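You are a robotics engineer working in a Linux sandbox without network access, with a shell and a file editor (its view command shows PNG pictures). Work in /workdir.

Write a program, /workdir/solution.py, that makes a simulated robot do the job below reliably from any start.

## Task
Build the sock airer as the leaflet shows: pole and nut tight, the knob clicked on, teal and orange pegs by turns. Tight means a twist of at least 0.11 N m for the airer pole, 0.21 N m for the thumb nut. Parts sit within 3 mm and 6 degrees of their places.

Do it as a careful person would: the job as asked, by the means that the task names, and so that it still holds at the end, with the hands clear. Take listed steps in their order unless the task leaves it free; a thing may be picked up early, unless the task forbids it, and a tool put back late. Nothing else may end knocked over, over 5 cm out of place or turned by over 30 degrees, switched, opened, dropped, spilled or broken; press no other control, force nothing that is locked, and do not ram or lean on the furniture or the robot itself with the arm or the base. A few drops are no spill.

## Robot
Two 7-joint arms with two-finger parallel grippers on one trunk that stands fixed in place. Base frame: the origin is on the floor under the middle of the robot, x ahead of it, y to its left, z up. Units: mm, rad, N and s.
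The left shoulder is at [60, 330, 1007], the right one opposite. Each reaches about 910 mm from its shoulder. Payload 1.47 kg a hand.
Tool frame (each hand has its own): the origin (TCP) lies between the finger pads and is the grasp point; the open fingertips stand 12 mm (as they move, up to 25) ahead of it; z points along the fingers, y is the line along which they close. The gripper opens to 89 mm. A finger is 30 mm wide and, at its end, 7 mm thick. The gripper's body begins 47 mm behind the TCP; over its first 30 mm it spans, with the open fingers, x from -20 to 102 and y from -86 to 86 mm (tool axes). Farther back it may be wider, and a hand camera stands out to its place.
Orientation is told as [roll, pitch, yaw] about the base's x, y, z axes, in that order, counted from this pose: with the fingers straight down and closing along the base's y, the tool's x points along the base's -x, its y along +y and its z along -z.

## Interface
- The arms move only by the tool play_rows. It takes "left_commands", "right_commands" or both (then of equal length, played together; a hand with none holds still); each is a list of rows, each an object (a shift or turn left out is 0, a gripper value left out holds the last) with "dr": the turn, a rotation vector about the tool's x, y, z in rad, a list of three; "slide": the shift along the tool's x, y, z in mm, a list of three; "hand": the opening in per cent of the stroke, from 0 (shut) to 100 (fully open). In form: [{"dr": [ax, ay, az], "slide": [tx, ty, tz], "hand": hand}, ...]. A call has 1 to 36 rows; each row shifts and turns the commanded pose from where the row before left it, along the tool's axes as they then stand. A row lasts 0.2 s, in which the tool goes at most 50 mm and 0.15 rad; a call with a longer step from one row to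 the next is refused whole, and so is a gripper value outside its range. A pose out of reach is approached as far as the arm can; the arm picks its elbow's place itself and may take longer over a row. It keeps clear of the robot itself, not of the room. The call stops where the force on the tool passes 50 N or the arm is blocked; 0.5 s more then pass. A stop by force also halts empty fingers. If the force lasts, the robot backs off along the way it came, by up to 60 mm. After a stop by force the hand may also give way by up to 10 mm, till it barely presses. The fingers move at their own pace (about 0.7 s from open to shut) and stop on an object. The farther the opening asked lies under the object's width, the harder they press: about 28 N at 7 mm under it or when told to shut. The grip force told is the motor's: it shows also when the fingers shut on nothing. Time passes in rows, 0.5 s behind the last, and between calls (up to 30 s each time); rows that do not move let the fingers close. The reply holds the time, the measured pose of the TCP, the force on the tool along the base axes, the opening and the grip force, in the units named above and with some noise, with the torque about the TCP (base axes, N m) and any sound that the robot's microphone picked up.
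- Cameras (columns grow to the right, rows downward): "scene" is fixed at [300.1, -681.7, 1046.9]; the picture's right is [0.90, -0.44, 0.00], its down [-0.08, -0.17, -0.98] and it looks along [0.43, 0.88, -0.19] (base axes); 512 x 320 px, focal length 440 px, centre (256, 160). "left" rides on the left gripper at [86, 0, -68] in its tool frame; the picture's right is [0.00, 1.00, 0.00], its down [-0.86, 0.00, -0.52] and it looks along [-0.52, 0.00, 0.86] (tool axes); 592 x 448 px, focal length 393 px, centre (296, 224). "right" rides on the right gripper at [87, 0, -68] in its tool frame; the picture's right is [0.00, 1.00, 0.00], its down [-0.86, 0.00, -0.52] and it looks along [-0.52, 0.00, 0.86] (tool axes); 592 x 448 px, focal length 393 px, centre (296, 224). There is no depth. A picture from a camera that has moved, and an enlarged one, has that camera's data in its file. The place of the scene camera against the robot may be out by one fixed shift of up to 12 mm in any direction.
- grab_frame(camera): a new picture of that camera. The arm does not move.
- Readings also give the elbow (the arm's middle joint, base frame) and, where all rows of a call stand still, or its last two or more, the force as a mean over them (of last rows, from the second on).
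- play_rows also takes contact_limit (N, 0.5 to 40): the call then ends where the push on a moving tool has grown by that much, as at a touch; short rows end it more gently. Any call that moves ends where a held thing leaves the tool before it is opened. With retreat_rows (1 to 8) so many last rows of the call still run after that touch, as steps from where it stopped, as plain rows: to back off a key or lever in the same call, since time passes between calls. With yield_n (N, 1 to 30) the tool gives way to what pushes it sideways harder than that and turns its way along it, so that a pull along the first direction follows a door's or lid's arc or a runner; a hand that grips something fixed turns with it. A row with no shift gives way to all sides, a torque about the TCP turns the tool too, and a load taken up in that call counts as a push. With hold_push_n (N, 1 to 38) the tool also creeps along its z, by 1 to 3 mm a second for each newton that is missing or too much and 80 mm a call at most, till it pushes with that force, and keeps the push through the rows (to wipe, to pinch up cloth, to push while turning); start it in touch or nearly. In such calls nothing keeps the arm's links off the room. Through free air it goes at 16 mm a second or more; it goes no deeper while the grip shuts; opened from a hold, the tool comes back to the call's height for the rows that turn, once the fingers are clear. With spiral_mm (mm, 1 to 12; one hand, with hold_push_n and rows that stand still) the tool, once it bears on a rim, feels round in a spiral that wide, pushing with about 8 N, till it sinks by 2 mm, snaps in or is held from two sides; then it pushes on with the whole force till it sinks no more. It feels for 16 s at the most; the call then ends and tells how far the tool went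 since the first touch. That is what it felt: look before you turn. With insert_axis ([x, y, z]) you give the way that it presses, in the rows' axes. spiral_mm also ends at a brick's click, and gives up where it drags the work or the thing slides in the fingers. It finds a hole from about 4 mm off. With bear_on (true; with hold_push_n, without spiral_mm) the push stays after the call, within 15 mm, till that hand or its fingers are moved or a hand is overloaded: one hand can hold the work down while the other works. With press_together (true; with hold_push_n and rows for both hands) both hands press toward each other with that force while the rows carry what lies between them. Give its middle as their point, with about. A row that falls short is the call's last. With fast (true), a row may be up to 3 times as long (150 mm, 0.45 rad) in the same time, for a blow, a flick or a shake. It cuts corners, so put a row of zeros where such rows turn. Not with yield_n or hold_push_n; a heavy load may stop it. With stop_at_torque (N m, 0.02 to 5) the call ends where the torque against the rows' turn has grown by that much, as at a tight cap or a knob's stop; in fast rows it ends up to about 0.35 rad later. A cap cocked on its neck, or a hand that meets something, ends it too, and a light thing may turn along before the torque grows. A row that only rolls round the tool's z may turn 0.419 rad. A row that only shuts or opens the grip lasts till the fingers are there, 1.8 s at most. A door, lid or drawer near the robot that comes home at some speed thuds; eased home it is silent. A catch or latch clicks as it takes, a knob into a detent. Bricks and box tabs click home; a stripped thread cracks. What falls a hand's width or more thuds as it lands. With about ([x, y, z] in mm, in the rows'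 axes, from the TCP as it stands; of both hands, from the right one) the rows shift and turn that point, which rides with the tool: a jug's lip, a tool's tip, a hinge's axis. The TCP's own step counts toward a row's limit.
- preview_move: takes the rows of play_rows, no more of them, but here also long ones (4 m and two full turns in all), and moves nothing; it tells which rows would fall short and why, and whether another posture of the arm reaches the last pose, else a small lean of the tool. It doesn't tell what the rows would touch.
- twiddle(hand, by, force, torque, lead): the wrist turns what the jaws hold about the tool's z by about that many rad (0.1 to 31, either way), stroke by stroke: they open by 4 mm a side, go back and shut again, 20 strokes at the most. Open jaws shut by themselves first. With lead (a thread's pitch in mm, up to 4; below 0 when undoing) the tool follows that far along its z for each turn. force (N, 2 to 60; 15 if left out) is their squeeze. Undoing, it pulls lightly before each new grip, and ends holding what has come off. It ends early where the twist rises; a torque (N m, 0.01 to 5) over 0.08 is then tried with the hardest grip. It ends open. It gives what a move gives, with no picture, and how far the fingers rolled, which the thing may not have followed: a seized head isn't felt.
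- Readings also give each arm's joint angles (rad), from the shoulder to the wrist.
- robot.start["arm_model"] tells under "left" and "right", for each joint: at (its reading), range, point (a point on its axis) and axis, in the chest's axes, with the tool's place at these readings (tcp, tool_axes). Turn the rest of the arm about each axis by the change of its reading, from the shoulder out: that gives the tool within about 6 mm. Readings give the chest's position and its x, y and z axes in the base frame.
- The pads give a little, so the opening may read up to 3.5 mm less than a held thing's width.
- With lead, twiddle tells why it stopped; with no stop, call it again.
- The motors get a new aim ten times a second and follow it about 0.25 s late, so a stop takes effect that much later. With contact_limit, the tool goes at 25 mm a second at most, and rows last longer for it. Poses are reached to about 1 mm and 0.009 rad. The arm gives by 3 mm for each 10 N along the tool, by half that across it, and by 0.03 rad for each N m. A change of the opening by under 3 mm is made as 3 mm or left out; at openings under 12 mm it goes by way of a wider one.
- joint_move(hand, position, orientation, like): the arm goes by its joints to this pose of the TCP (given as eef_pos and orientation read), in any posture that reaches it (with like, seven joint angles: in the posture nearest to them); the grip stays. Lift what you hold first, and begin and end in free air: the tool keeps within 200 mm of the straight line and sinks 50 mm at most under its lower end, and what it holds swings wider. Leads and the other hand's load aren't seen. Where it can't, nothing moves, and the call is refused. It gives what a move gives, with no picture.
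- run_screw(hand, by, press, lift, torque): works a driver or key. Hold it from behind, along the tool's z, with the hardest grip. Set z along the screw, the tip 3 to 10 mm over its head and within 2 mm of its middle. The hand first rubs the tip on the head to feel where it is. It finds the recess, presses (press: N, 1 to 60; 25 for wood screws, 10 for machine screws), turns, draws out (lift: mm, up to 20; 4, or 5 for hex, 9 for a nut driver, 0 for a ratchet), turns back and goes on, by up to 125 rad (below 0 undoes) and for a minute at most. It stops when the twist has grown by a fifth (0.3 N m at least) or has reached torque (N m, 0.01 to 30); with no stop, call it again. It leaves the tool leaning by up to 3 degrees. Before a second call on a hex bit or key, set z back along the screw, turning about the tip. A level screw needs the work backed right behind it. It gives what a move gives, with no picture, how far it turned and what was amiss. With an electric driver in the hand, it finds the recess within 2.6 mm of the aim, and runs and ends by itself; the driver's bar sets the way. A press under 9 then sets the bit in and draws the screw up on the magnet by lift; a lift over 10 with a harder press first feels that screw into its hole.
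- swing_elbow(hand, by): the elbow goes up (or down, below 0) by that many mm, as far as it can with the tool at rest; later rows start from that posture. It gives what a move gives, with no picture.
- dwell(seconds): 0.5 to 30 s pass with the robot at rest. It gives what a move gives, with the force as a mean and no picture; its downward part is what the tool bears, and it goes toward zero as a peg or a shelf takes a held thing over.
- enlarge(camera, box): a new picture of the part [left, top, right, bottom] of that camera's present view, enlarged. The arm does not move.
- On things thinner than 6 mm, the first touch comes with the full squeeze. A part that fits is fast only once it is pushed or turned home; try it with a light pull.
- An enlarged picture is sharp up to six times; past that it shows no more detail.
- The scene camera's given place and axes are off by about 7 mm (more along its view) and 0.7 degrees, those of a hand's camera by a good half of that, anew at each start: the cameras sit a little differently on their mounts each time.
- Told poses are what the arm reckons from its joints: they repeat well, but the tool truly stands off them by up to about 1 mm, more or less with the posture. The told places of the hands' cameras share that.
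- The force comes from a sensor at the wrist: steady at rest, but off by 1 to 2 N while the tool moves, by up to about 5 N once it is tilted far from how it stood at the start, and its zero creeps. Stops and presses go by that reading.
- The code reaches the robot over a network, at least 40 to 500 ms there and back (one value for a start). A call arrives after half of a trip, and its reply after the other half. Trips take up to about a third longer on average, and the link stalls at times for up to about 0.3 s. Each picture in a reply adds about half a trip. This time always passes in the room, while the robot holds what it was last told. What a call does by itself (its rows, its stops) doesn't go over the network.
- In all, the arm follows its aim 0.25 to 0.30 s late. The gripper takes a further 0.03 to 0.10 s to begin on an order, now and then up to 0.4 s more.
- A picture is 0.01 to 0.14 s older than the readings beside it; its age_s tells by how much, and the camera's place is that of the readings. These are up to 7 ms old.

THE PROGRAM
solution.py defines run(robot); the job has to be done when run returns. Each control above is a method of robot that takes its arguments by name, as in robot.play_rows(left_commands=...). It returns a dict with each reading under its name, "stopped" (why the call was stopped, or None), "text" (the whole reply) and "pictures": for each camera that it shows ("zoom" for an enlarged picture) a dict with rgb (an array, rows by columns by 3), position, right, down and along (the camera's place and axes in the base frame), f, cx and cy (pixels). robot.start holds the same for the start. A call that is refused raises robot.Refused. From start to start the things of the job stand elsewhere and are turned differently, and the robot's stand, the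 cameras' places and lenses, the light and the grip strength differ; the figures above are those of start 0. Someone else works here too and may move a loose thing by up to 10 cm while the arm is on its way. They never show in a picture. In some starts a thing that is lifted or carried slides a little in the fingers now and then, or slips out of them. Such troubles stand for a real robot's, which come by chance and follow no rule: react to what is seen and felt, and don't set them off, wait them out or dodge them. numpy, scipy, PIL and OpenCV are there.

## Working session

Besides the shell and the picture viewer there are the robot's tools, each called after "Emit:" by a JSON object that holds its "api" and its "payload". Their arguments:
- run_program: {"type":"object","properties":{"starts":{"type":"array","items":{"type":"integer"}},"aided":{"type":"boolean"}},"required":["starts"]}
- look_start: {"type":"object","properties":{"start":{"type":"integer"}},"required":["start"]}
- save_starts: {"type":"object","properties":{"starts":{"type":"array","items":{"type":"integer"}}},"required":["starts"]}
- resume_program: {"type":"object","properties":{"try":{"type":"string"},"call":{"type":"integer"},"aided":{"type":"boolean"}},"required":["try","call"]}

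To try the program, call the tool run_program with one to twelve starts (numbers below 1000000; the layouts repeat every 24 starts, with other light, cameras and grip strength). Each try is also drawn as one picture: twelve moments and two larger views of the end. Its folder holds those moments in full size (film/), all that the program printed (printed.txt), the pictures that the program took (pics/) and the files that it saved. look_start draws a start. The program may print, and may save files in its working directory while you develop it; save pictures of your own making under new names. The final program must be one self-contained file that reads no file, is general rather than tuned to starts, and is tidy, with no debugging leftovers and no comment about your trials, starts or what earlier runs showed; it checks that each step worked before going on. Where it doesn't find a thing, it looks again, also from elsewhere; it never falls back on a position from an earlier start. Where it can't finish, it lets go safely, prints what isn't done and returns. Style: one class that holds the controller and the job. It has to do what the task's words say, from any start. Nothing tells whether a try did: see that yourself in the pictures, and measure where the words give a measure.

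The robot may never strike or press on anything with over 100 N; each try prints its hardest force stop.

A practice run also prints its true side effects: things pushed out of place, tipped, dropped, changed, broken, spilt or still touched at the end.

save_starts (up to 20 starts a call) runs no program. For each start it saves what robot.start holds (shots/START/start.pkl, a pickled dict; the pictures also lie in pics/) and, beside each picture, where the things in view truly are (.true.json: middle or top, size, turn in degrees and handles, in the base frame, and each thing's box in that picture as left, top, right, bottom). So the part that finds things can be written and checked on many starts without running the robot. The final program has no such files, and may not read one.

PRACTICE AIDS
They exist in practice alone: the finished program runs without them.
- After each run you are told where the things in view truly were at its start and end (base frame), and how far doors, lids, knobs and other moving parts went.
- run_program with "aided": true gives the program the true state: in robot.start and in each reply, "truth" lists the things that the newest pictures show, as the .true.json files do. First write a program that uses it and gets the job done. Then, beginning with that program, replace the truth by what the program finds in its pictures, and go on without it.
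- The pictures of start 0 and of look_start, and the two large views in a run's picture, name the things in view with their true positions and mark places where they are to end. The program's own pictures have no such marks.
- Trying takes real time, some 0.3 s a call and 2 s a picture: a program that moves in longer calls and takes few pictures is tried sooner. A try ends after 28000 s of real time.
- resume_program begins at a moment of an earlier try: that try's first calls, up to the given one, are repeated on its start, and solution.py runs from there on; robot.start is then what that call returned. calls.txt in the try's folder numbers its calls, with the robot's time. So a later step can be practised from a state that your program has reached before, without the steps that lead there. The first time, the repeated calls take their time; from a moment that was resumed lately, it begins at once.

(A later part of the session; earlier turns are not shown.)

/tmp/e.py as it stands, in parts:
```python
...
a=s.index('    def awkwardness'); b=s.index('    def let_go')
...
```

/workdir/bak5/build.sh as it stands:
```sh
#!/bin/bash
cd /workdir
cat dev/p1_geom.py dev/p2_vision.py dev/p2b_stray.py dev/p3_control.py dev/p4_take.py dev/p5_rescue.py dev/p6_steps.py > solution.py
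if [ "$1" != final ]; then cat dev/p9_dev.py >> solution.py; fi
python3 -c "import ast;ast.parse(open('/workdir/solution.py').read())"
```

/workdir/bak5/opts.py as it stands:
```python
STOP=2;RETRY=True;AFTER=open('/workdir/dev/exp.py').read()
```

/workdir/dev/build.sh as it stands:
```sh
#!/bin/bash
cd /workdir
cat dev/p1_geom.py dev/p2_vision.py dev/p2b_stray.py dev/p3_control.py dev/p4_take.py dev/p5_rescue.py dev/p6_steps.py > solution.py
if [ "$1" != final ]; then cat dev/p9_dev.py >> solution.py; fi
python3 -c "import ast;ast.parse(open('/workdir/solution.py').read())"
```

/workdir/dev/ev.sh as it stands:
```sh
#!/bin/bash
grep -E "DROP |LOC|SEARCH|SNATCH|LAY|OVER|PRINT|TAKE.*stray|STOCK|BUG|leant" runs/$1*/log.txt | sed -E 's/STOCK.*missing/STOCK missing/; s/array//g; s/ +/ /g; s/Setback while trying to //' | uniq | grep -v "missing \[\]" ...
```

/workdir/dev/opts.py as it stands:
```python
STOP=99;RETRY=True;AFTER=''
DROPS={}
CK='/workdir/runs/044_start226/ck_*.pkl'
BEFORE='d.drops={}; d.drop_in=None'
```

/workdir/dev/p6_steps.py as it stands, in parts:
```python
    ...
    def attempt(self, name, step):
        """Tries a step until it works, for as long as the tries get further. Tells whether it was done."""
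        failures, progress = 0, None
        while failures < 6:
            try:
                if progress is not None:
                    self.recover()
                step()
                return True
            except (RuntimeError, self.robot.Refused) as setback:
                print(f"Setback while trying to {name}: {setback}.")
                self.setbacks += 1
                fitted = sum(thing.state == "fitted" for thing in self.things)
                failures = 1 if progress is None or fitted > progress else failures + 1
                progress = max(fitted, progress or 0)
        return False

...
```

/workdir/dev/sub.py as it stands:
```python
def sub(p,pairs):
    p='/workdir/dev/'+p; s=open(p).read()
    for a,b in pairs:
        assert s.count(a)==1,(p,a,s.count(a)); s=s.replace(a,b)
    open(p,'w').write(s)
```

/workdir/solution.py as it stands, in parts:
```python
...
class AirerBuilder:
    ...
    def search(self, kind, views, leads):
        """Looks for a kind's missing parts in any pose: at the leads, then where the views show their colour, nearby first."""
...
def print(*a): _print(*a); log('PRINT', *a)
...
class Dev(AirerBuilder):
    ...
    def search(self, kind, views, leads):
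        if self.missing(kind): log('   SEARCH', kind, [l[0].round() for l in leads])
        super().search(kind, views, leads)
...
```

```bash
cd /workdir && dev/ev.sh 045; sed -i 's/044_start226/044_start201/' dev/opts.py
```

```text
PRINT /workdir/runs/044_start226/ck_874.2_539.6_209.2.pkl 0.29560000000001135
RECOVER
 STOCK missing ['disc']
 SEARCH disc []
 LOC #359 disc sup=0.98/570 at [611. 209.6 909.2] tilt=1 low=908.8
PRINT real 1029 cpu 25
```

Emit:
{"api": "resume_program", "payload": {"try": "044_start201", "call": 638}}

```text
start 201: the program ran to its end; ended at 2208 s after 175 calls; force stops 0; side effects: none; picture: runs/046_start201/film.png
truly, at the start (base frame, mm): airer foot middle [715.0, 234.0, 756.0], turned -76.0 degrees; bearing bush middle [828.0, 17.0, 753.0], turned -81.0 degrees; airer hub middle [594.0, 45.0, 752.0], turned -95.0 degrees; airer arm middle [575.0, 432.0, 762.0], turned -91.0 degrees; dolly peg middle [634.0, -130.0, 781.0], turned -61.0 degrees; airer arm middle [617.0, 432.0, 762.0], turned -91.0 degrees; dolly peg middle [653.0, -165.0, 781.0], turned -61.0 degrees; airer arm middle [659.0, 431.0, 762.0], turned -91.0 degrees; dolly peg middle [672.0, -200.0, 781.0], turned -61.0 degrees; airer arm middle [701.0, 430.0, 762.0], turned -91.0 degrees; dolly peg middle [669.0, -111.0, 781.0], turned -61.0 degrees; airer arm middle [743.0, 430.0, 762.0], turned -91.0 degrees; dolly peg middle [688.0, -146.0, 781.0], turned -61.0 degrees; airer arm middle [785.0, 429.0, 762.0], turned -91.0 degrees; dolly peg middle [708.0, -181.0, 781.0], turned -61.0 degrees; clamp disc middle [818.0, 81.0, 753.0], turned -81.0 degrees
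truly, at the end (base frame, mm): airer foot middle [591.0, 261.0, 756.0], turned -75.0 degrees; bearing bush middle [591.0, 261.0, 868.0], turned -44.0 degrees; airer hub middle [591.0, 261.0, 885.0], turned -155.0 degrees; airer arm middle [585.0, 191.0, 894.0], turned -95.0 degrees; dolly peg middle [497.0, 326.0, 890.0], turned -14.0 degrees; airer arm middle [596.0, 331.0, 896.0], turned 85.0 degrees; dolly peg middle [685.0, 196.0, 889.0], turned -34.0 degrees; airer arm middle [527.0, 231.0, 894.0], turned -155.0 degrees; dolly peg middle [582.0, 147.0, 889.0], turned 110.0 degrees; airer arm middle [654.0, 292.0, 896.0], turned 26.0 degrees; dolly peg middle [600.0, 375.0, 893.0], turned -55.0 degrees; airer arm middle [649.0, 221.0, 894.0], turned -35.0 degrees; dolly peg middle [694.0, 311.0, 892.0], turned -17.0 degrees; airer arm middle [533.0, 301.0, 895.0], turned 145.0 degrees; dolly peg middle [487.0, 213.0, 889.0], turned -86.0 degrees; clamp disc middle [591.0, 261.0, 914.0], turned -80.0 degrees
/workdir/runs/044_start201/ck_1807.8_562.9_-499.9.pkl 0.19559999999998864
real 418 cpu 24
```

```bash
cd /workdir && dev/ev.sh 046; ls runs/046_start201 | grep -v -E "^(fit|ck|loc)_" ; ls runs/046_start201/film
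```

```text
PRINT /workdir/runs/044_start201/ck_1807.8_562.9_-499.9.pkl 0.19559999999998864
RECOVER
 STOCK missing ['teal peg']
 SEARCH teal peg []
 LOC #692 teal peg sup=0.90/632 at [566.3 100.5 744.5] tilt=86 low=739.3
 SNATCH teal peg [566.28 100.45 745.45]
 SNATCH -> True
 OVER? teal peg
 OVER -> True
PRINT real 418 cpu 24
calls.txt
film
film.png
log.txt
pics
printed.txt
solution.py
00_0s.png
01_53s.png
02_111s.png
03_170s.png
04_342s.png
05_482s.png
06_757s.png
07_1079s.png
08_1336s.png
09_1599s.png
10_1969s.png
11_2208s.png
```

View /workdir/runs/046_start201/film.png

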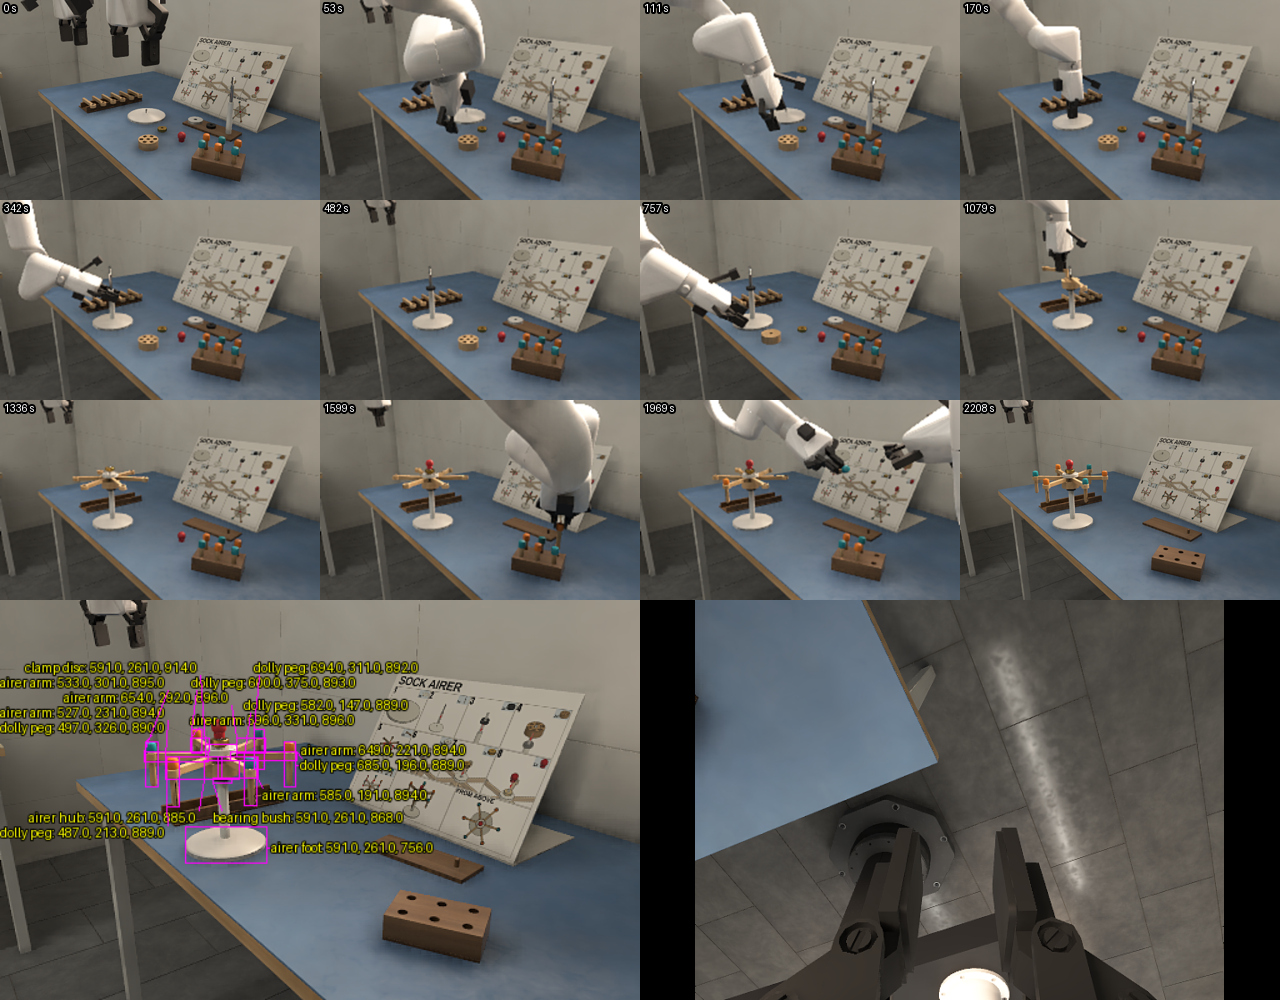

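```bash
cd /workdir && grep -E "twidd|FIT.*(arm|nut|disc) " runs/044_start201/log.txt | tail -14 | sed -E 's/ q=\[[^]]*\]//' | cut -c1-260; grep -h -E "FIT.* arm |held=.*contact_limit.: 6" runs/046_start201/log.txt | sed -E 's/ q=\[[^]]*\]//; s/ T=\[[^]]*\]//' | cut -c1-170;  grep -h -E "held=.*contact_limit.: 6" runs/044_start201/log.txt | tail -5 | sed -E 's/ q=\[[^]]*\]//; s/ T=\[[^]]*\]//' | cut -c1-170
```

```text
   FIT #423 arm sup=0.78 at [626.38 231.58 918.38] d=[-0.74  0.97  1.65] turn=[19.54 -1.14 -0.02] z=[  0.1  -17.97]
   FIT #441 arm sup=0.71 at [786.51 479.44 747.  ] d=[-1.49  1.44  0.  ] turn=[ 0.    0.   16.97] z=[0. 0.]
   FIT #450 arm sup=0.89 at [553.67 289.3  917.03] d=[-0.68  0.28 -0.01] turn=[-15.84  15.13  -0.01] z=[16.99 18.2 ]
   FIT #464 disc sup=1.00 at [817.72  81.12 748.  ] d=[1.72 1.12 0.  ] turn=[0. 0. 0.] z=[0. 0.]
   FIT #472 disc sup=0.82 at [548.25 245.01 952.58] d=[ 0.47  0.41 -0.62] turn=[ 15.23 -34.51   1.16] z=[-36.2  -11.19]
   FIT #481 nut sup=0.88 at [687.6  101.52 740.  ] d=[ 1.6  -0.48  0.  ] turn=[0. 0. 0.] z=[0. 0.]
   FIT #489 nut sup=0.88 at [559.47 226.8  953.45] d=[ 0.1  -0.52  0.35] turn=[-16.43   8.77  -3.24] z=[ 8.18 16.97]
   FIT #490 disc sup=0.95 at [590.15 261.02 909.  ] d=[-0.18 -0.61  0.  ] turn=[0. 0. 0.] z=[0. 0.]
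   FIT #500 nut sup=0.80 at [591.33 260.51 926.5 ] d=[ 1.18 -0.52  0.  ] turn=[0. 0. 0.] z=[0. 0.]
#503 t=1413.9 r150.7 twidd0 l p=[591.5, 259.8, 950.8] F=[0.2, -0.3, 0.6] T=[0.03, 0.02, -0.02] w=44.8/0  {'by': 25.0, 'torque': 0.29} fingers rolled: 19.024 strokes: 7
#504 t=1479.3 r141.6 twidd0 l p=[591.3, 260.0, 948.0] F=[0.2, -0.4, 0.3] T=[0.04, 0.01, -0.02] w=44.4/0  {'by': 25.0, 'torque': 0.29} fingers rolled: 15.359 strokes: 6
#505 t=1517.1 r89.9 twidd0 l p=[591.2, 260.1, 947.2] F=[0.3, -0.3, 0.0] T=[0.02, 0.02, -0.02] w=44.4/0  {'by': 25.0, 'torque': 0.29} fingers rolled: 3.595 strokes: 4 stopped: the twist at the wrist rose to the torque asked for
   FIT #521 nut sup=0.86 at [591.08 260.65 919.  ] d=[-0.25  0.14  0.  ] turn=[0. 0. 0.] z=[0. 0.]
   FIT #618 arm sup=0.82 at [572.79 253.95 877.84] d=[-0.24  1.91 -1.16] turn=[0.   0.   4.86] z=[0. 0.]
   FIT #719 arm sup=0.83 at [588.53 241.39 876.47] d=[-0.81  0.66 -2.53] turn=[ 0.    0.   17.57] z=[0. 0.]
#724 t=2014.4 r15.8 play_32 r p=[578.3, 143.6, 954.3] F=[1.8, -0.2, 0.3] w=17.6/28 held=[582.01 146.75 864.43] {'contact_limit': 6.0} 
#725 t=2017.0 r4.8 play_10 r p=[578.4, 143.1, 940.8] F=[1.3, -0.6, 2.3] w=17.6/28 held=[582.25 146.37 850.94] {'contact_limit': 6.0} 
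   FIT #741 arm sup=0.90 at [608.15 249.99 881.45] d=[0.69 0.81 2.45] turn=[ 0.   0.  -3.3] z=[0. 0.]
#744 t=2063.2 r9.7 play_32 l p=[681.5, 196.5, 953.7] F=[-0.3, -1.0, 1.3] w=17.6/28 held=[685.36 194.92 864.65] {'contact_limit': 6.0} 
#745 t=2065.8 r4.8 play_10 l p=[681.8, 197.2, 939.9] F=[0.0, -1.0, 3.1] w=17.6/28 held=[685.9  195.52 850.87] {'contact_limit': 6.0} 
   FIT #761 arm sup=0.94 at [608.17 269.01 883.84] d=[-1.04 -0.09  4.84] turn=[0.   0.   5.48] z=[0. 0.]
#765 t=2106.3 r7.0 play_32 l p=[689.9, 309.3, 953.6] F=[0.1, -0.7, 1.5] w=17.6/28 held=[693.82 310.23 863.97] {'contact_limit': 6.0} 
#766 t=2108.9 r5.3 play_10 l p=[690.5, 309.3, 941.0] F=[-0.4, -0.5, 4.7] w=17.6/28 held=[694.6  310.26 851.38] {'contact_limit': 6.0} 
   FIT #781 arm sup=0.82 at [592.46 279.76 881.01] d=[-0.36 -0.81  2.01] turn=[0.  0.  1.5] z=[0. 0.]
#785 t=2149.2 r10.2 play_32 l p=[596.7, 373.7, 953.5] F=[0.4, -0.8, 1.7] w=17.6/27 held=[600.96 374.73 864.12] {'contact_limit': 6.0} 
#786 t=2152.0 r6.4 play_10 l p=[596.0, 374.0, 941.4] F=[0.3, -0.3, 2.8] w=17.6/28 held=[600.26 375.03 852.02] {'contact_limit': 6.0} stopped in row 10 (left hand): the fo
   FIT #801 arm sup=0.72 at [574.81 270.33 879.1 ] d=[ 0.11 -1.79  0.1 ] turn=[  0.     0.   -11.73] z=[0. 0.]
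#804 t=2192.1 r17.1 play_32 l p=[492.6, 324.7, 954.4] F=[0.3, -0.3, 1.5] w=17.6/29 held=[496.38 325.69 864.62] {'contact_limit': 6.0} 
#805 t=2194.7 r4.7 play_10 l p=[493.3, 324.8, 940.9] F=[-0.7, -0.2, 4.6] w=17.6/28 held=[497.19 325.65 851.12] {'contact_limit': 6.0} 
#476 t=1295.4 r7.7 play_27 r p=[586.8, 259.5, 939.2] F=[1.9, 0.6, 2.6] w=50.8/28 held=[590.31 261.15 908.83] {'contact_limit': 6.0} 
#494 t=1326.5 r9.0 play_16 r p=[587.5, 257.9, 958.1] F=[2.2, -1.0, 3.3] w=29.2/28 held=[590.57 260.92 926.5 ] {'contact_limit': 6.0} 
#524 t=1553.3 r5.9 play_10 l p=[589.2, 260.5, 971.3] F=[-0.3, -0.6, 6.9] w=24.0/28 held=[591.75 260.69 936.42] {'contact_limit': 6.0} 
#621 t=1768.0 r8.9 play_32 r p=[484.3, 209.5, 952.6] F=[1.2, -0.1, 0.0] w=17.6/28 held=[487.2  212.51 863.46] {'contact_limit': 6.0} 
#622 t=1770.6 r4.2 play_9 r p=[483.9, 209.3, 939.8] F=[0.8, -0.3, 1.4] w=17.6/28 held=[486.87 212.37 850.67] {'contact_limit': 6.0} 
```

```bash
cd /workdir && python3 - <<'EOF'
exec(open('/workdir/dev/sub.py').read())
sub('p6_steps.py',[
("""            except (RuntimeError, self.robot.Refused) as setback:
""","""            except (RuntimeError, ValueError, IndexError, self.robot.Refused) as setback:
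"""),
])
EOF
dev/build.sh final && python3 - <<'EOF'
import ast,re,collections
s=open('/workdir/solution.py').read(); t=ast.parse(s)
names=[n.name for n in ast.walk(t) if isinstance(n,(ast.FunctionDef,ast.ClassDef))]
for n in t.body:
    if isinstance(n,ast.Assign):
        names+=[x.id for tg in n.targets for x in ast.walk(tg) if isinstance(x,ast.Name)]
    if isinstance(n,(ast.Import,ast.ImportFrom)): names+=[(a.asname or a.name) for a in n.names]
print('unused',[n for n in names if len(re.findall(r'\b'+n+r'\b',s))<2])
print('classes',[n.name for n in ast.walk(t) if isinstance(n,ast.ClassDef)], 'lines',s.count('\n'),'maxlen',max(map(len,s.split('\n'))))
# unused args / locals
for f in ast.walk(t):
    if isinstance(f,ast.FunctionDef):
        used=collections.Counter(x.id for x in ast.walk(f) if isinstance(x,ast.Name) and isinstance(x.ctx,ast.Load))
        st={x.id for x in ast.walk(f) if isinstance(x,ast.Name) and isinstance(x.ctx,ast.Store)}|{a.arg for a in f.args.args}
        u=[x for x in st if not used[x] and x not in('_','self')]
        if u: print(f.name,u)
print([l.strip() for l in s.split('\n') if re.search(r'open\(|pickle|truth|imwrite|\.save\(',l)])
EOF
rm -rf bak8; mkdir bak8; cp dev/p*.py solution.py bak8/
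```

```text
unused ['run', '__init__']
classes ['AirerBuilder'] lines 1919 maxlen 133
[]
```

Emit:
{"api": "run_program", "payload": {"starts": [300,301,302,303,304,305,306,307,308,309,310,311]}}

```text
start 300: the program ran to its end; ended at 2065 s after 771 calls; force stops 0; side effects: none; picture: runs/047_start300/film.png
truly, at the start (base frame, mm): airer foot middle [718.0, 215.0, 756.0], turned -124.0 degrees; bearing bush middle [819.0, -117.0, 753.0], turned -111.0 degrees; airer hub middle [659.0, 29.0, 752.0], turned -63.0 degrees; airer arm middle [538.0, 482.0, 762.0], turned -85.0 degrees; dolly peg middle [663.0, -144.0, 781.0], turned -98.0 degrees; airer arm middle [580.0, 486.0, 762.0], turned -85.0 degrees; dolly peg middle [657.0, -183.0, 781.0], turned -98.0 degrees; airer arm middle [622.0, 490.0, 762.0], turned -85.0 degrees; dolly peg middle [651.0, -223.0, 781.0], turned -98.0 degrees; airer arm middle [664.0, 493.0, 762.0], turned -85.0 degrees; dolly peg middle [702.0, -149.0, 781.0], turned -98.0 degrees; airer arm middle [705.0, 497.0, 762.0], turned -85.0 degrees; dolly peg middle [697.0, -189.0, 781.0], turned -98.0 degrees; airer arm middle [747.0, 501.0, 762.0], turned -85.0 degrees; dolly peg middle [691.0, -228.0, 781.0], turned -98.0 degrees; clamp disc middle [842.0, -57.0, 753.0], turned -111.0 degrees
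truly, at the end (base frame, mm): airer foot middle [612.0, 191.0, 756.0], turned -127.0 degrees; airer hub middle [612.0, 191.0, 885.0], turned -46.0 degrees; airer arm middle [661.0, 140.0, 894.0], turned -46.0 degrees; dolly peg middle [533.0, 273.0, 889.0], turned -101.0 degrees; airer arm middle [592.0, 124.0, 894.0], turned -106.0 degrees; dolly peg middle [645.0, 301.0, 890.0], turned -34.0 degrees; airer arm middle [633.0, 258.0, 895.0], turned 73.0 degrees; dolly peg middle [579.0, 80.0, 889.0], turned -64.0 degrees; airer arm middle [564.0, 242.0, 894.0], turned 134.0 degrees; dolly peg middle [692.0, 107.0, 889.0], turned -93.0 degrees; airer arm middle [544.0, 175.0, 895.0], turned -166.0 degrees; dolly peg middle [725.0, 218.0, 889.0], turned -68.0 degrees; airer arm middle [681.0, 208.0, 894.0], turned 14.0 degrees; dolly peg middle [501.0, 164.0, 890.0], turned -49.0 degrees; clamp disc middle [612.0, 191.0, 914.0], turned -62.0 degrees; airer pole middle [612.0, 191.0, 851.0], turned -52.0 degrees
Setback while trying to click on the knob: the knob slipped out of the fingers.
Setback while trying to click on the knob: row 1 steps farther than a row can; nothing moved.
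Setback while trying to click on the knob: no loose knob is to be seen.
Setback while trying to click on the knob: no loose knob is to be seen.
The sock airer is built.

start 301: the program ran to its end; ended at 5345 s after 1771 calls; force stops 0; side effects: none; picture: runs/047_start301/film.png
truly, at the start (base frame, mm): airer foot middle [702.0, 182.0, 756.0], turned -123.0 degrees; bearing bush middle [829.0, -117.0, 753.0], turned -114.0 degrees; airer hub middle [622.0, 20.0, 752.0], turned -98.0 degrees; airer arm middle [577.0, 402.0, 762.0], turned -70.0 degrees; dolly peg middle [631.0, -133.0, 781.0], turned -94.0 degrees; airer arm middle [616.0, 416.0, 762.0], turned -70.0 degrees; dolly peg middle [628.0, -173.0, 781.0], turned -94.0 degrees; airer arm middle [656.0, 431.0, 762.0], turned -70.0 degrees; dolly peg middle [626.0, -213.0, 781.0], turned -94.0 degrees; airer arm middle [695.0, 445.0, 762.0], turned -70.0 degrees; dolly peg middle [671.0, -136.0, 781.0], turned -94.0 degrees; airer arm middle [735.0, 459.0, 762.0], turned -70.0 degrees; dolly peg middle [668.0, -176.0, 781.0], turned -94.0 degrees; airer arm middle [774.0, 474.0, 762.0], turned -70.0 degrees; dolly peg middle [666.0, -216.0, 781.0], turned -94.0 degrees; clamp disc middle [855.0, -58.0, 753.0], turned -114.0 degrees
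truly, at the end (base frame, mm): airer foot middle [609.0, 181.0, 756.0], turned -122.0 degrees; bearing bush middle [609.0, 181.0, 868.0], turned -93.0 degrees; airer hub middle [609.0, 181.0, 885.0], turned -103.0 degrees; airer arm middle [676.0, 202.0, 892.0], turned 17.0 degrees; dolly peg middle [631.0, -133.0, 781.0], turned -94.0 degrees; airer arm middle [593.0, 112.0, 892.0], turned -103.0 degrees; dolly peg middle [628.0, -173.0, 781.0], turned -94.0 degrees; airer arm middle [660.0, 133.0, 892.0], turned -43.0 degrees; dolly peg middle [626.0, -213.0, 781.0], turned -94.0 degrees; airer arm middle [695.0, 445.0, 762.0], turned -70.0 degrees; dolly peg middle [671.0, -136.0, 781.0], turned -94.0 degrees; airer arm middle [625.0, 250.0, 892.0], turned 77.0 degrees; dolly peg middle [668.0, -176.0, 781.0], turned -94.0 degrees; airer arm middle [541.0, 161.0, 892.0], turned -163.0 degrees; dolly peg middle [666.0, -216.0, 781.0], turned -94.0 degrees; clamp disc middle [855.0, -58.0, 753.0], turned -114.0 degrees
Setback while trying to fit the arms: the arm isn't where it was.
Setback while trying to fit the arms: the arm isn't where it was.
Setback while trying to fit the arms: the arm isn't where it was.
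Setback while trying to fit the arms: no loose arm is to be seen.
Setback while trying to fit the arms: no loose arm is to be seen.
Setback while trying to fit the arms: no loose arm is to be seen.
Setback while trying to fit the arms: no loose arm is to be seen.
Setback while trying to fit the arms: no loose arm is to be seen.
Setback while trying to fit the arms: no loose arm is to be seen.
Setback while trying to fit the arms: no loose arm is to be seen.
Not done: fit the arms, fit the disc, screw on the nut, click on the knob, fit the pegs.

start 302: the program ran to its end; ended at 1272 s after 458 calls; force stops 0; side effects: none; picture: runs/047_start302/film.png
truly, at the start (base frame, mm): airer foot middle [727.0, 210.0, 756.0], turned -92.0 degrees; bearing bush middle [839.0, -75.0, 753.0], turned -65.0 degrees; airer hub middle [697.0, 60.0, 752.0], turned -77.0 degrees; airer arm middle [541.0, 406.0, 762.0], turned -89.0 degrees; dolly peg middle [685.0, -135.0, 781.0], turned -120.0 degrees; airer arm middle [583.0, 406.0, 762.0], turned -89.0 degrees; dolly peg middle [665.0, -170.0, 781.0], turned -120.0 degrees; airer arm middle [625.0, 407.0, 762.0], turned -89.0 degrees; dolly peg middle [645.0, -205.0, 781.0], turned -120.0 degrees; airer arm middle [667.0, 407.0, 762.0], turned -89.0 degrees; dolly peg middle [719.0, -155.0, 781.0], turned -120.0 degrees; airer arm middle [709.0, 408.0, 762.0], turned -89.0 degrees; dolly peg middle [699.0, -190.0, 781.0], turned -120.0 degrees; airer arm middle [751.0, 408.0, 762.0], turned -89.0 degrees; dolly peg middle [679.0, -225.0, 781.0], turned -120.0 degrees; clamp disc middle [812.0, -16.0, 753.0], turned -65.0 degrees
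truly, at the end (base frame, mm): airer foot middle [612.0, 191.0, 756.0], turned -95.0 degrees; airer hub middle [611.0, 191.0, 885.0], turned -46.0 degrees; airer arm middle [563.0, 241.0, 894.0], turned 134.0 degrees; dolly peg middle [532.0, 273.0, 889.0], turned -134.0 degrees; airer arm middle [631.0, 258.0, 894.0], turned 74.0 degrees; dolly peg middle [644.0, 301.0, 889.0], turned -109.0 degrees; airer arm middle [592.0, 123.0, 896.0], turned -106.0 degrees; dolly peg middle [579.0, 80.0, 892.0], turned -146.0 degrees; airer arm middle [660.0, 140.0, 894.0], turned -46.0 degrees; dolly peg middle [691.0, 108.0, 889.0], turned -170.0 degrees; airer arm middle [543.0, 174.0, 896.0], turned -166.0 degrees; dolly peg middle [724.0, 219.0, 889.0], turned -90.0 degrees; airer arm middle [680.0, 208.0, 894.0], turned 14.0 degrees; dolly peg middle [500.0, 163.0, 893.0], turned -56.0 degrees; clamp disc middle [612.0, 192.0, 914.0], turned -3.0 degrees; airer pole middle [612.0, 191.0, 851.0], turned -18.0 degrees
The sock airer is built.

start 303: the program ran to its end; ended at 1375 s after 491 calls; force stops 0; side effects: none; picture: runs/047_start303/film.png
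truly, at the start (base frame, mm): airer foot middle [744.0, 175.0, 756.0], turned -73.0 degrees; bearing bush middle [794.0, -44.0, 753.0], turned -78.0 degrees; airer hub middle [649.0, 30.0, 752.0], turned -102.0 degrees; airer arm middle [576.0, 514.0, 762.0], turned -97.0 degrees; dolly peg middle [645.0, -141.0, 781.0], turned -99.0 degrees; airer arm middle [618.0, 509.0, 762.0], turned -97.0 degrees; dolly peg middle [639.0, -181.0, 781.0], turned -99.0 degrees; airer arm middle [659.0, 504.0, 762.0], turned -97.0 degrees; dolly peg middle [632.0, -220.0, 781.0], turned -99.0 degrees; airer arm middle [701.0, 499.0, 762.0], turned -97.0 degrees; dolly peg middle [685.0, -148.0, 781.0], turned -99.0 degrees; airer arm middle [743.0, 494.0, 762.0], turned -97.0 degrees; dolly peg middle [678.0, -187.0, 781.0], turned -99.0 degrees; airer arm middle [784.0, 488.0, 762.0], turned -97.0 degrees; dolly peg middle [672.0, -226.0, 781.0], turned -99.0 degrees; clamp disc middle [781.0, 20.0, 753.0], turned -78.0 degrees
truly, at the end (base frame, mm): airer foot middle [610.0, 180.0, 756.0], turned -75.0 degrees; airer hub middle [610.0, 180.0, 885.0], turned -105.0 degrees; airer arm middle [678.0, 198.0, 895.0], turned 15.0 degrees; dolly peg middle [579.0, 69.0, 889.0], turned -113.0 degrees; airer arm middle [629.0, 248.0, 896.0], turned 75.0 degrees; dolly peg middle [640.0, 291.0, 892.0], turned -78.0 degrees; airer arm middle [591.0, 112.0, 894.0], turned -105.0 degrees; dolly peg middle [530.0, 261.0, 890.0], turned -55.0 degrees; airer arm middle [542.0, 162.0, 894.0], turned -166.0 degrees; dolly peg middle [499.0, 152.0, 889.0], turned -101.0 degrees; airer arm middle [660.0, 130.0, 894.0], turned -45.0 degrees; dolly peg middle [721.0, 209.0, 891.0], turned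 -70.0 degrees; airer arm middle [561.0, 230.0, 895.0], turned 134.0 degrees; dolly peg middle [692.0, 98.0, 889.0], turned -74.0 degrees; clamp disc middle [610.0, 180.0, 914.0], turned -88.0 degrees; airer pole middle [610.0, 180.0, 851.0], turned -42.0 degrees
Setback while trying to place the foot: the foot slipped out of the fingers.
The sock airer is built.

start 304: the program ran to its end; ended at 1944 s after 644 calls; force stops 0; side effects: airer knob on the floor; picture: runs/047_start304/film.png
truly, at the start (base frame, mm): airer foot middle [716.0, 181.0, 756.0], turned -95.0 degrees; bearing bush middle [843.0, -65.0, 753.0], turned -93.0 degrees; airer hub middle [634.0, 24.0, 752.0], turned -101.0 degrees; airer arm middle [555.0, 412.0, 762.0], turned -107.0 degrees; dolly peg middle [638.0, -91.0, 781.0], turned -91.0 degrees; airer arm middle [595.0, 400.0, 762.0], turned -107.0 degrees; dolly peg middle [638.0, -131.0, 781.0], turned -91.0 degrees; airer arm middle [635.0, 387.0, 762.0], turned -107.0 degrees; dolly peg middle [637.0, -171.0, 781.0], turned -91.0 degrees; airer arm middle [675.0, 374.0, 762.0], turned -107.0 degrees; dolly peg middle [678.0, -91.0, 781.0], turned -91.0 degrees; airer arm middle [715.0, 362.0, 762.0], turned -107.0 degrees; dolly peg middle [678.0, -131.0, 781.0], turned -91.0 degrees; airer arm middle [755.0, 349.0, 762.0], turned -107.0 degrees; dolly peg middle [677.0, -171.0, 781.0], turned -91.0 degrees; clamp disc middle [846.0, 0.0, 753.0], turned -93.0 degrees
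truly, at the end (base frame, mm): airer foot middle [613.0, 189.0, 756.0], turned -96.0 degrees; bearing bush middle [612.0, 188.0, 868.0], turned -82.0 degrees; airer hub middle [613.0, 189.0, 885.0], turned -100.0 degrees; airer arm middle [558.0, 234.0, 895.0], turned 140.0 degrees; dolly peg middle [638.0, -91.0, 781.0], turned -91.0 degrees; airer arm middle [679.0, 214.0, 895.0], turned 20.0 degrees; dolly peg middle [638.0, -131.0, 781.0], turned -91.0 degrees; airer arm middle [625.0, 259.0, 895.0], turned 80.0 degrees; dolly peg middle [637.0, -171.0, 781.0], turned -91.0 degrees; airer arm middle [601.0, 119.0, 894.0], turned -100.0 degrees; dolly peg middle [678.0, -91.0, 781.0], turned -91.0 degrees; airer arm middle [547.0, 165.0, 894.0], turned -160.0 degrees; dolly peg middle [678.0, -131.0, 781.0], turned -91.0 degrees; airer arm middle [667.0, 144.0, 894.0], turned -40.0 degrees; dolly peg middle [677.0, -171.0, 781.0], turned -91.0 degrees; clamp disc middle [613.0, 189.0, 914.0], turned -95.0 degrees
Setback while trying to screw on the nut: the fingers missed the nut.
Setback while trying to screw on the nut: the fingers met something at the nut.
Setback while trying to click on the knob: the knob slipped out of the fingers.
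Setback while trying to click on the knob: no loose knob is to be seen.
Setback while trying to click on the knob: no loose knob is to be seen.
Setback while trying to click on the knob: no loose knob is to be seen.
Setback while trying to click on the knob: no loose knob is to be seen.
Setback while trying to click on the knob: no loose knob is to be seen.
Not done: click on the knob, fit the pegs.

start 305: the program ran to its end; ended at 1364 s after 483 calls; force stops 0; side effects: none; picture: runs/047_start305/film.png
truly, at the start (base frame, mm): airer foot middle [687.0, 214.0, 756.0], turned -114.0 degrees; bearing bush middle [817.0, -126.0, 753.0], turned -85.0 degrees; airer hub middle [671.0, 23.0, 752.0], turned -79.0 degrees; airer arm middle [576.0, 559.0, 762.0], turned -118.0 degrees; dolly peg middle [664.0, -104.0, 781.0], turned -64.0 degrees; airer arm middle [613.0, 540.0, 762.0], turned -118.0 degrees; dolly peg middle [682.0, -140.0, 781.0], turned -64.0 degrees; airer arm middle [650.0, 520.0, 762.0], turned -118.0 degrees; dolly peg middle [699.0, -176.0, 781.0], turned -64.0 degrees; airer arm middle [687.0, 501.0, 762.0], turned -118.0 degrees; dolly peg middle [700.0, -87.0, 781.0], turned -64.0 degrees; airer arm middle [725.0, 481.0, 762.0], turned -118.0 degrees; dolly peg middle [718.0, -123.0, 781.0], turned -64.0 degrees; airer arm middle [762.0, 462.0, 762.0], turned -118.0 degrees; dolly peg middle [735.0, -159.0, 781.0], turned -64.0 degrees; clamp disc middle [812.0, -61.0, 753.0], turned -85.0 degrees
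truly, at the end (base frame, mm): airer foot middle [591.0, 270.0, 756.0], turned -110.0 degrees; airer hub middle [591.0, 270.0, 885.0], turned -33.0 degrees; airer arm middle [532.0, 308.0, 894.0], turned 147.0 degrees; dolly peg middle [495.0, 332.0, 888.0], turned -19.0 degrees; airer arm middle [650.0, 232.0, 894.0], turned -33.0 degrees; dolly peg middle [688.0, 208.0, 889.0], turned -38.0 degrees; airer arm middle [653.0, 302.0, 894.0], turned 27.0 degrees; dolly peg middle [585.0, 156.0, 889.0], turned -44.0 degrees; airer arm middle [594.0, 340.0, 895.0], turned 87.0 degrees; dolly peg middle [597.0, 385.0, 890.0], turned -42.0 degrees; airer arm middle [587.0, 200.0, 894.0], turned -93.0 degrees; dolly peg middle [693.0, 323.0, 889.0], turned -21.0 degrees; airer arm middle [529.0, 238.0, 895.0], turned -153.0 degrees; dolly peg middle [489.0, 217.0, 890.0], turned -61.0 degrees; clamp disc middle [591.0, 270.0, 914.0], turned -50.0 degrees; thumb nut middle [591.0, 270.0, 926.0], turned -103.0 degrees
Setback while trying to click on the knob: the fingers missed the knob.
The sock airer is built.

start 306: the program ran to its end; ended at 1440 s after 489 calls; force stops 0; side effects: none; picture: runs/047_start306/film.png
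truly, at the start (base frame, mm): airer foot middle [735.0, 196.0, 756.0], turned -101.0 degrees; bearing bush middle [838.0, -17.0, 753.0], turned -54.0 degrees; airer hub middle [667.0, -46.0, 752.0], turned -64.0 degrees; airer arm middle [531.0, 455.0, 762.0], turned -100.0 degrees; dolly peg middle [665.0, -134.0, 781.0], turned -89.0 degrees; airer arm middle [572.0, 448.0, 762.0], turned -100.0 degrees; dolly peg middle [665.0, -174.0, 781.0], turned -89.0 degrees; airer arm middle [614.0, 441.0, 762.0], turned -100.0 degrees; dolly peg middle [666.0, -214.0, 781.0], turned -89.0 degrees; airer arm middle [655.0, 434.0, 762.0], turned -100.0 degrees; dolly peg middle [705.0, -134.0, 781.0], turned -89.0 degrees; airer arm middle [696.0, 426.0, 762.0], turned -100.0 degrees; dolly peg middle [705.0, -174.0, 781.0], turned -89.0 degrees; airer arm middle [738.0, 419.0, 762.0], turned -100.0 degrees; dolly peg middle [706.0, -214.0, 781.0], turned -89.0 degrees; clamp disc middle [800.0, 35.0, 753.0], turned -54.0 degrees
truly, at the end (base frame, mm): airer foot middle [600.0, 209.0, 756.0], turned -102.0 degrees; bearing bush middle [599.0, 209.0, 868.0], turned -59.0 degrees; airer hub middle [600.0, 209.0, 885.0], turned -45.0 degrees; airer arm middle [551.0, 258.0, 894.0], turned 135.0 degrees; dolly peg middle [711.0, 239.0, 889.0], turned -85.0 degrees; airer arm middle [668.0, 227.0, 894.0], turned 15.0 degrees; dolly peg middle [681.0, 127.0, 889.0], turned -67.0 degrees; airer arm middle [582.0, 141.0, 894.0], turned -105.0 degrees; dolly peg middle [571.0, 98.0, 889.0], turned -63.0 degrees; airer arm middle [618.0, 277.0, 895.0], turned 75.0 degrees; dolly peg middle [629.0, 319.0, 891.0], turned -72.0 degrees; airer arm middle [532.0, 191.0, 895.0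], turned -166.0 degrees; dolly peg middle [519.0, 289.0, 888.0], turned -41.0 degrees; airer arm middle [650.0, 158.0, 894.0], turned -45.0 degrees; dolly peg middle [490.0, 180.0, 890.0], turned -73.0 degrees; clamp disc middle [600.0, 208.0, 914.0], turned -63.0 degrees
Setback while trying to fit the hub: the fingers missed the hub.
The sock airer is built.

start 307: the program ran to its end; ended at 1403 s after 481 calls; force stops 0; side effects: none; picture: runs/047_start307/film.png
truly, at the start (base frame, mm): airer foot middle [719.0, 216.0, 756.0], turned -108.0 degrees; bearing bush middle [839.0, -104.0, 753.0], turned -55.0 degrees; airer hub middle [597.0, 68.0, 752.0], turned -100.0 degrees; airer arm middle [581.0, 414.0, 762.0], turned -74.0 degrees; dolly peg middle [672.0, -141.0, 781.0], turned -102.0 degrees; airer arm middle [622.0, 426.0, 762.0], turned -74.0 degrees; dolly peg middle [664.0, -180.0, 781.0], turned -102.0 degrees; airer arm middle [662.0, 437.0, 762.0], turned -74.0 degrees; dolly peg middle [655.0, -219.0, 781.0], turned -102.0 degrees; airer arm middle [703.0, 448.0, 762.0], turned -74.0 degrees; dolly peg middle [711.0, -149.0, 781.0], turned -102.0 degrees; airer arm middle [743.0, 460.0, 762.0], turned -74.0 degrees; dolly peg middle [703.0, -188.0, 781.0], turned -102.0 degrees; airer arm middle [784.0, 471.0, 762.0], turned -74.0 degrees; dolly peg middle [695.0, -228.0, 781.0], turned -102.0 degrees; clamp disc middle [802.0, -51.0, 753.0], turned -55.0 degrees
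truly, at the end (base frame, mm): airer foot middle [610.0, 200.0, 756.0], turned -111.0 degrees; airer hub middle [610.0, 200.0, 885.0], turned -103.0 degrees; airer arm middle [594.0, 132.0, 894.0], turned -103.0 degrees; dolly peg middle [584.0, 89.0, 889.0], turned -123.0 degrees; airer arm middle [626.0, 269.0, 895.0], turned 77.0 degrees; dolly peg middle [636.0, 312.0, 890.0], turned -72.0 degrees; airer arm middle [662.0, 152.0, 894.0], turned -43.0 degrees; dolly peg middle [526.0, 278.0, 888.0], turned -51.0 degrees; airer arm middle [559.0, 248.0, 894.0], turned 137.0 degrees; dolly peg middle [501.0, 167.0, 890.0], turned -102.0 degrees; airer arm middle [543.0, 180.0, 895.0], turned -163.0 degrees; dolly peg middle [720.0, 233.0, 889.0], turned -62.0 degrees; airer arm middle [678.0, 220.0, 894.0], turned 17.0 degrees; dolly peg middle [694.0, 121.0, 889.0], turned -75.0 degrees; clamp disc middle [610.0, 200.0, 914.0], turned -59.0 degrees; airer pole middle [610.0, 200.0, 851.0], turned -23.0 degrees
Setback while trying to fit the arms: the arm doesn't go home.
The sock airer is built.

start 308: the program ran to its end; ended at 1326 s after 446 calls; force stops 0; side effects: none; picture: runs/047_start308/film.png
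truly, at the start (base frame, mm): airer foot middle [740.0, 206.0, 756.0], turned -119.0 degrees; bearing bush middle [803.0, -27.0, 753.0], turned -70.0 degrees; airer hub middle [685.0, 22.0, 752.0], turned -95.0 degrees; airer arm middle [593.0, 393.0, 762.0], turned -74.0 degrees; dolly peg middle [628.0, -92.0, 781.0], turned -71.0 degrees; airer arm middle [633.0, 404.0, 762.0], turned -74.0 degrees; dolly peg middle [641.0, -130.0, 781.0], turned -71.0 degrees; airer arm middle [674.0, 415.0, 762.0], turned -74.0 degrees; dolly peg middle [654.0, -167.0, 781.0], turned -71.0 degrees; airer arm middle [714.0, 427.0, 762.0], turned -74.0 degrees; dolly peg middle [666.0, -79.0, 781.0], turned -71.0 degrees; airer arm middle [754.0, 438.0, 762.0], turned -74.0 degrees; dolly peg middle [679.0, -116.0, 781.0], turned -71.0 degrees; airer arm middle [795.0, 449.0, 762.0], turned -74.0 degrees; dolly peg middle [692.0, -154.0, 781.0], turned -71.0 degrees; clamp disc middle [782.0, 34.0, 753.0], turned -70.0 degrees
truly, at the end (base frame, mm): airer foot middle [631.0, 210.0, 756.0], turned -120.0 degrees; airer hub middle [631.0, 210.0, 885.0], turned -101.0 degrees; airer arm middle [617.0, 140.0, 895.0], turned -101.0 degrees; dolly peg middle [545.0, 286.0, 890.0], turned -30.0 degrees; airer arm middle [644.0, 279.0, 895.0], turned 79.0 degrees; dolly peg middle [522.0, 173.0, 889.0], turned -34.0 degrees; airer arm middle [684.0, 164.0, 894.0], turned -41.0 degrees; dolly peg middle [608.0, 97.0, 890.0], turned -22.0 degrees; airer arm middle [578.0, 256.0, 894.0], turned 138.0 degrees; dolly peg middle [652.0, 322.0, 890.0], turned -55.0 degrees; airer arm middle [564.0, 187.0, 894.0], turned -161.0 degrees; dolly peg middle [738.0, 247.0, 890.0], turned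 -24.0 degrees; airer arm middle [697.0, 233.0, 895.0], turned 19.0 degrees; dolly peg middle [718.0, 134.0, 889.0], turned -49.0 degrees; clamp disc middle [630.0, 211.0, 914.0], turned -86.0 degrees; airer pole middle [631.0, 210.0, 851.0], turned -19.0 degrees
The sock airer is built.

start 309: the program ran to its end; ended at 1384 s after 469 calls; force stops 0; side effects: none; picture: runs/047_start309/film.png
truly, at the start (base frame, mm): airer foot middle [692.0, 192.0, 756.0], turned -60.0 degrees; bearing bush middle [806.0, -111.0, 753.0], turned -74.0 degrees; airer hub middle [631.0, 28.0, 752.0], turned -117.0 degrees; airer arm middle [594.0, 473.0, 762.0], turned -99.0 degrees; dolly peg middle [652.0, -124.0, 781.0], turned -101.0 degrees; airer arm middle [635.0, 466.0, 762.0], turned -99.0 degrees; dolly peg middle [644.0, -163.0, 781.0], turned -101.0 degrees; airer arm middle [677.0, 460.0, 762.0], turned -99.0 degrees; dolly peg middle [637.0, -203.0, 781.0], turned -101.0 degrees; airer arm middle [718.0, 454.0, 762.0], turned -99.0 degrees; dolly peg middle [691.0, -132.0, 781.0], turned -101.0 degrees; airer arm middle [760.0, 447.0, 762.0], turned -99.0 degrees; dolly peg middle [684.0, -171.0, 781.0], turned -101.0 degrees; airer arm middle [801.0, 441.0, 762.0], turned -99.0 degrees; dolly peg middle [676.0, -210.0, 781.0], turned -101.0 degrees; clamp disc middle [788.0, -49.0, 753.0], turned -74.0 degrees
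truly, at the end (base frame, mm): airer foot middle [609.0, 190.0, 756.0], turned -61.0 degrees; airer hub middle [609.0, 189.0, 885.0], turned -104.0 degrees; airer arm middle [660.0, 141.0, 894.0], turned -44.0 degrees; dolly peg middle [527.0, 269.0, 889.0], turned -59.0 degrees; airer arm middle [592.0, 121.0, 894.0], turned -104.0 degrees; dolly peg middle [637.0, 300.0, 889.0], turned -37.0 degrees; airer arm middle [626.0, 258.0, 894.0], turned 76.0 degrees; dolly peg middle [581.0, 78.0, 889.0], turned -58.0 degrees; airer arm middle [559.0, 238.0, 894.0], turned 136.0 degrees; dolly peg middle [691.0, 110.0, 889.0], turned -101.0 degrees; airer arm middle [541.0, 170.0, 894.0], turned -164.0 degrees; dolly peg middle [719.0, 221.0, 889.0], turned -72.0 degrees; airer arm middle [677.0, 209.0, 894.0], turned 16.0 degrees; dolly peg middle [499.0, 158.0, 889.0], turned -73.0 degrees; clamp disc middle [608.0, 189.0, 914.0], turned -80.0 degrees; airer pole middle [609.0, 190.0, 851.0], turned -24.0 degrees
The sock airer is built.

start 310: the program ran to its end; ended at 1610 s after 570 calls; force stops 0; side effects: none; picture: runs/047_start310/film.png
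truly, at the start (base frame, mm): airer foot middle [709.0, 177.0, 756.0], turned -97.0 degrees; bearing bush middle [809.0, -106.0, 753.0], turned -82.0 degrees; airer hub middle [614.0, 0.0, 752.0], turned -100.0 degrees; airer arm middle [544.0, 374.0, 762.0], turned -76.0 degrees; dolly peg middle [687.0, -82.0, 781.0], turned -123.0 degrees; airer arm middle [585.0, 384.0, 762.0], turned -76.0 degrees; dolly peg middle [665.0, -115.0, 781.0], turned -123.0 degrees; airer arm middle [626.0, 394.0, 762.0], turned -76.0 degrees; dolly peg middle [643.0, -149.0, 781.0], turned -123.0 degrees; airer arm middle [667.0, 404.0, 762.0], turned -76.0 degrees; dolly peg middle [720.0, -104.0, 781.0], turned -123.0 degrees; airer arm middle [708.0, 414.0, 762.0], turned -76.0 degrees; dolly peg middle [699.0, -137.0, 781.0], turned -123.0 degrees; airer arm middle [748.0, 424.0, 762.0], turned -76.0 degrees; dolly peg middle [677.0, -171.0, 781.0], turned -123.0 degrees; clamp disc middle [800.0, -42.0, 753.0], turned -82.0 degrees
truly, at the end (base frame, mm): airer foot middle [621.0, 190.0, 756.0], turned -97.0 degrees; airer hub middle [621.0, 190.0, 885.0], turned -45.0 degrees; airer arm middle [639.0, 258.0, 894.0], turned 76.0 degrees; dolly peg middle [732.0, 219.0, 889.0], turned -107.0 degrees; airer arm middle [604.0, 122.0, 894.0], turned -105.0 degrees; dolly peg middle [702.0, 108.0, 889.0], turned 43.0 degrees; airer arm middle [671.0, 140.0, 894.0], turned -46.0 degrees; dolly peg middle [593.0, 79.0, 889.0], turned -146.0 degrees; airer arm middle [571.0, 239.0, 894.0], turned 135.0 degrees; dolly peg middle [649.0, 301.0, 890.0], turned -135.0 degrees; airer arm middle [554.0, 170.0, 894.0], turned -163.0 degrees; dolly peg middle [540.0, 270.0, 888.0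], turned -70.0 degrees; airer arm middle [689.0, 208.0, 894.0], turned 14.0 degrees; dolly peg middle [512.0, 158.0, 889.0], turned -130.0 degrees; clamp disc middle [621.0, 190.0, 914.0], turned -72.0 degrees; airer pole middle [621.0, 190.0, 851.0], turned -26.0 degrees
Setback while trying to fit the hub: the fingers missed the hub.
Setback while trying to fit the pegs: the orange peg slipped out of the fingers.
The sock airer is built.

start 311: the program ran to its end; ended at 2060 s after 725 calls; force stops 0; side effects: airer pole on the floor; picture: runs/047_start311/film.png
truly, at the start (base frame, mm): airer foot middle [741.0, 209.0, 756.0], turned -77.0 degrees; bearing bush middle [815.0, -43.0, 753.0], turned -68.0 degrees; airer hub middle [681.0, 34.0, 752.0], turned -74.0 degrees; airer arm middle [591.0, 383.0, 762.0], turned -72.0 degrees; dolly peg middle [637.0, -91.0, 781.0], turned -86.0 degrees; airer arm middle [631.0, 396.0, 762.0], turned -72.0 degrees; dolly peg middle [640.0, -131.0, 781.0], turned -86.0 degrees; airer arm middle [671.0, 409.0, 762.0], turned -72.0 degrees; dolly peg middle [643.0, -171.0, 781.0], turned -86.0 degrees; airer arm middle [711.0, 422.0, 762.0], turned -72.0 degrees; dolly peg middle [677.0, -89.0, 781.0], turned -86.0 degrees; airer arm middle [751.0, 435.0, 762.0], turned -72.0 degrees; dolly peg middle [680.0, -128.0, 781.0], turned -86.0 degrees; airer arm middle [791.0, 448.0, 762.0], turned -72.0 degrees; dolly peg middle [682.0, -168.0, 781.0], turned -86.0 degrees; clamp disc middle [791.0, 17.0, 753.0], turned -68.0 degrees
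truly, at the end (base frame, mm): airer foot middle [590.0, 211.0, 756.0], turned -80.0 degrees; bearing bush middle [815.0, -43.0, 753.0], turned -68.0 degrees; airer hub middle [681.0, 34.0, 752.0], turned -74.0 degrees; airer arm middle [591.0, 383.0, 762.0], turned -72.0 degrees; dolly peg middle [637.0, -91.0, 781.0], turned -86.0 degrees; airer arm middle [631.0, 396.0, 762.0], turned -72.0 degrees; dolly peg middle [640.0, -131.0, 781.0], turned -86.0 degrees; airer arm middle [671.0, 409.0, 762.0], turned -72.0 degrees; dolly peg middle [643.0, -171.0, 781.0], turned -86.0 degrees; airer arm middle [711.0, 422.0, 762.0], turned -72.0 degrees; dolly peg middle [677.0, -89.0, 781.0], turned -86.0 degrees; airer arm middle [751.0, 435.0, 762.0], turned -72.0 degrees; dolly peg middle [680.0, -128.0, 781.0], turned -86.0 degrees; airer arm middle [791.0, 448.0, 762.0], turned -72.0 degrees; dolly peg middle [682.0, -168.0, 781.0], turned -86.0 degrees; clamp disc middle [791.0, 17.0, 753.0], turned -68.0 degrees
Setback while trying to screw on the pole: the pole slipped out of the fingers.
Setback while trying to screw on the pole: no loose pole is to be seen.
Setback while trying to screw on the pole: no loose pole is to be seen.
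Setback while trying to screw on the pole: no loose pole is to be seen.
Setback while trying to screw on the pole: no loose pole is to be seen.
Setback while trying to screw on the pole: the left hand was stopped on its way.
Not done: screw on the pole, fit the bush, fit the hub, fit the arms, fit the disc, screw on the nut, click on the knob, fit the pegs.
```

```bash
cd /workdir; head -5 runs/047_start301/calls.txt | cut -c1-300; ls runs/047_start301/pics | head -5; ls runs/047_start301/pics | wc -l; ls runs/047_start301; df -h /workdir | tail -1
```

```text
1 3.7 s joint_move
2 7.8 s joint_move
3 12.4 s play_rows
4 12.8 s grab_frame
5 19.1 s play_rows
000_left.json
000_left.png
000_right.json
000_right.png
000_scene.json
984
calls.txt
film
film.png
pics
printed.txt
solution.py
/dev/vda        252G  4.7G   77G   6% /
```

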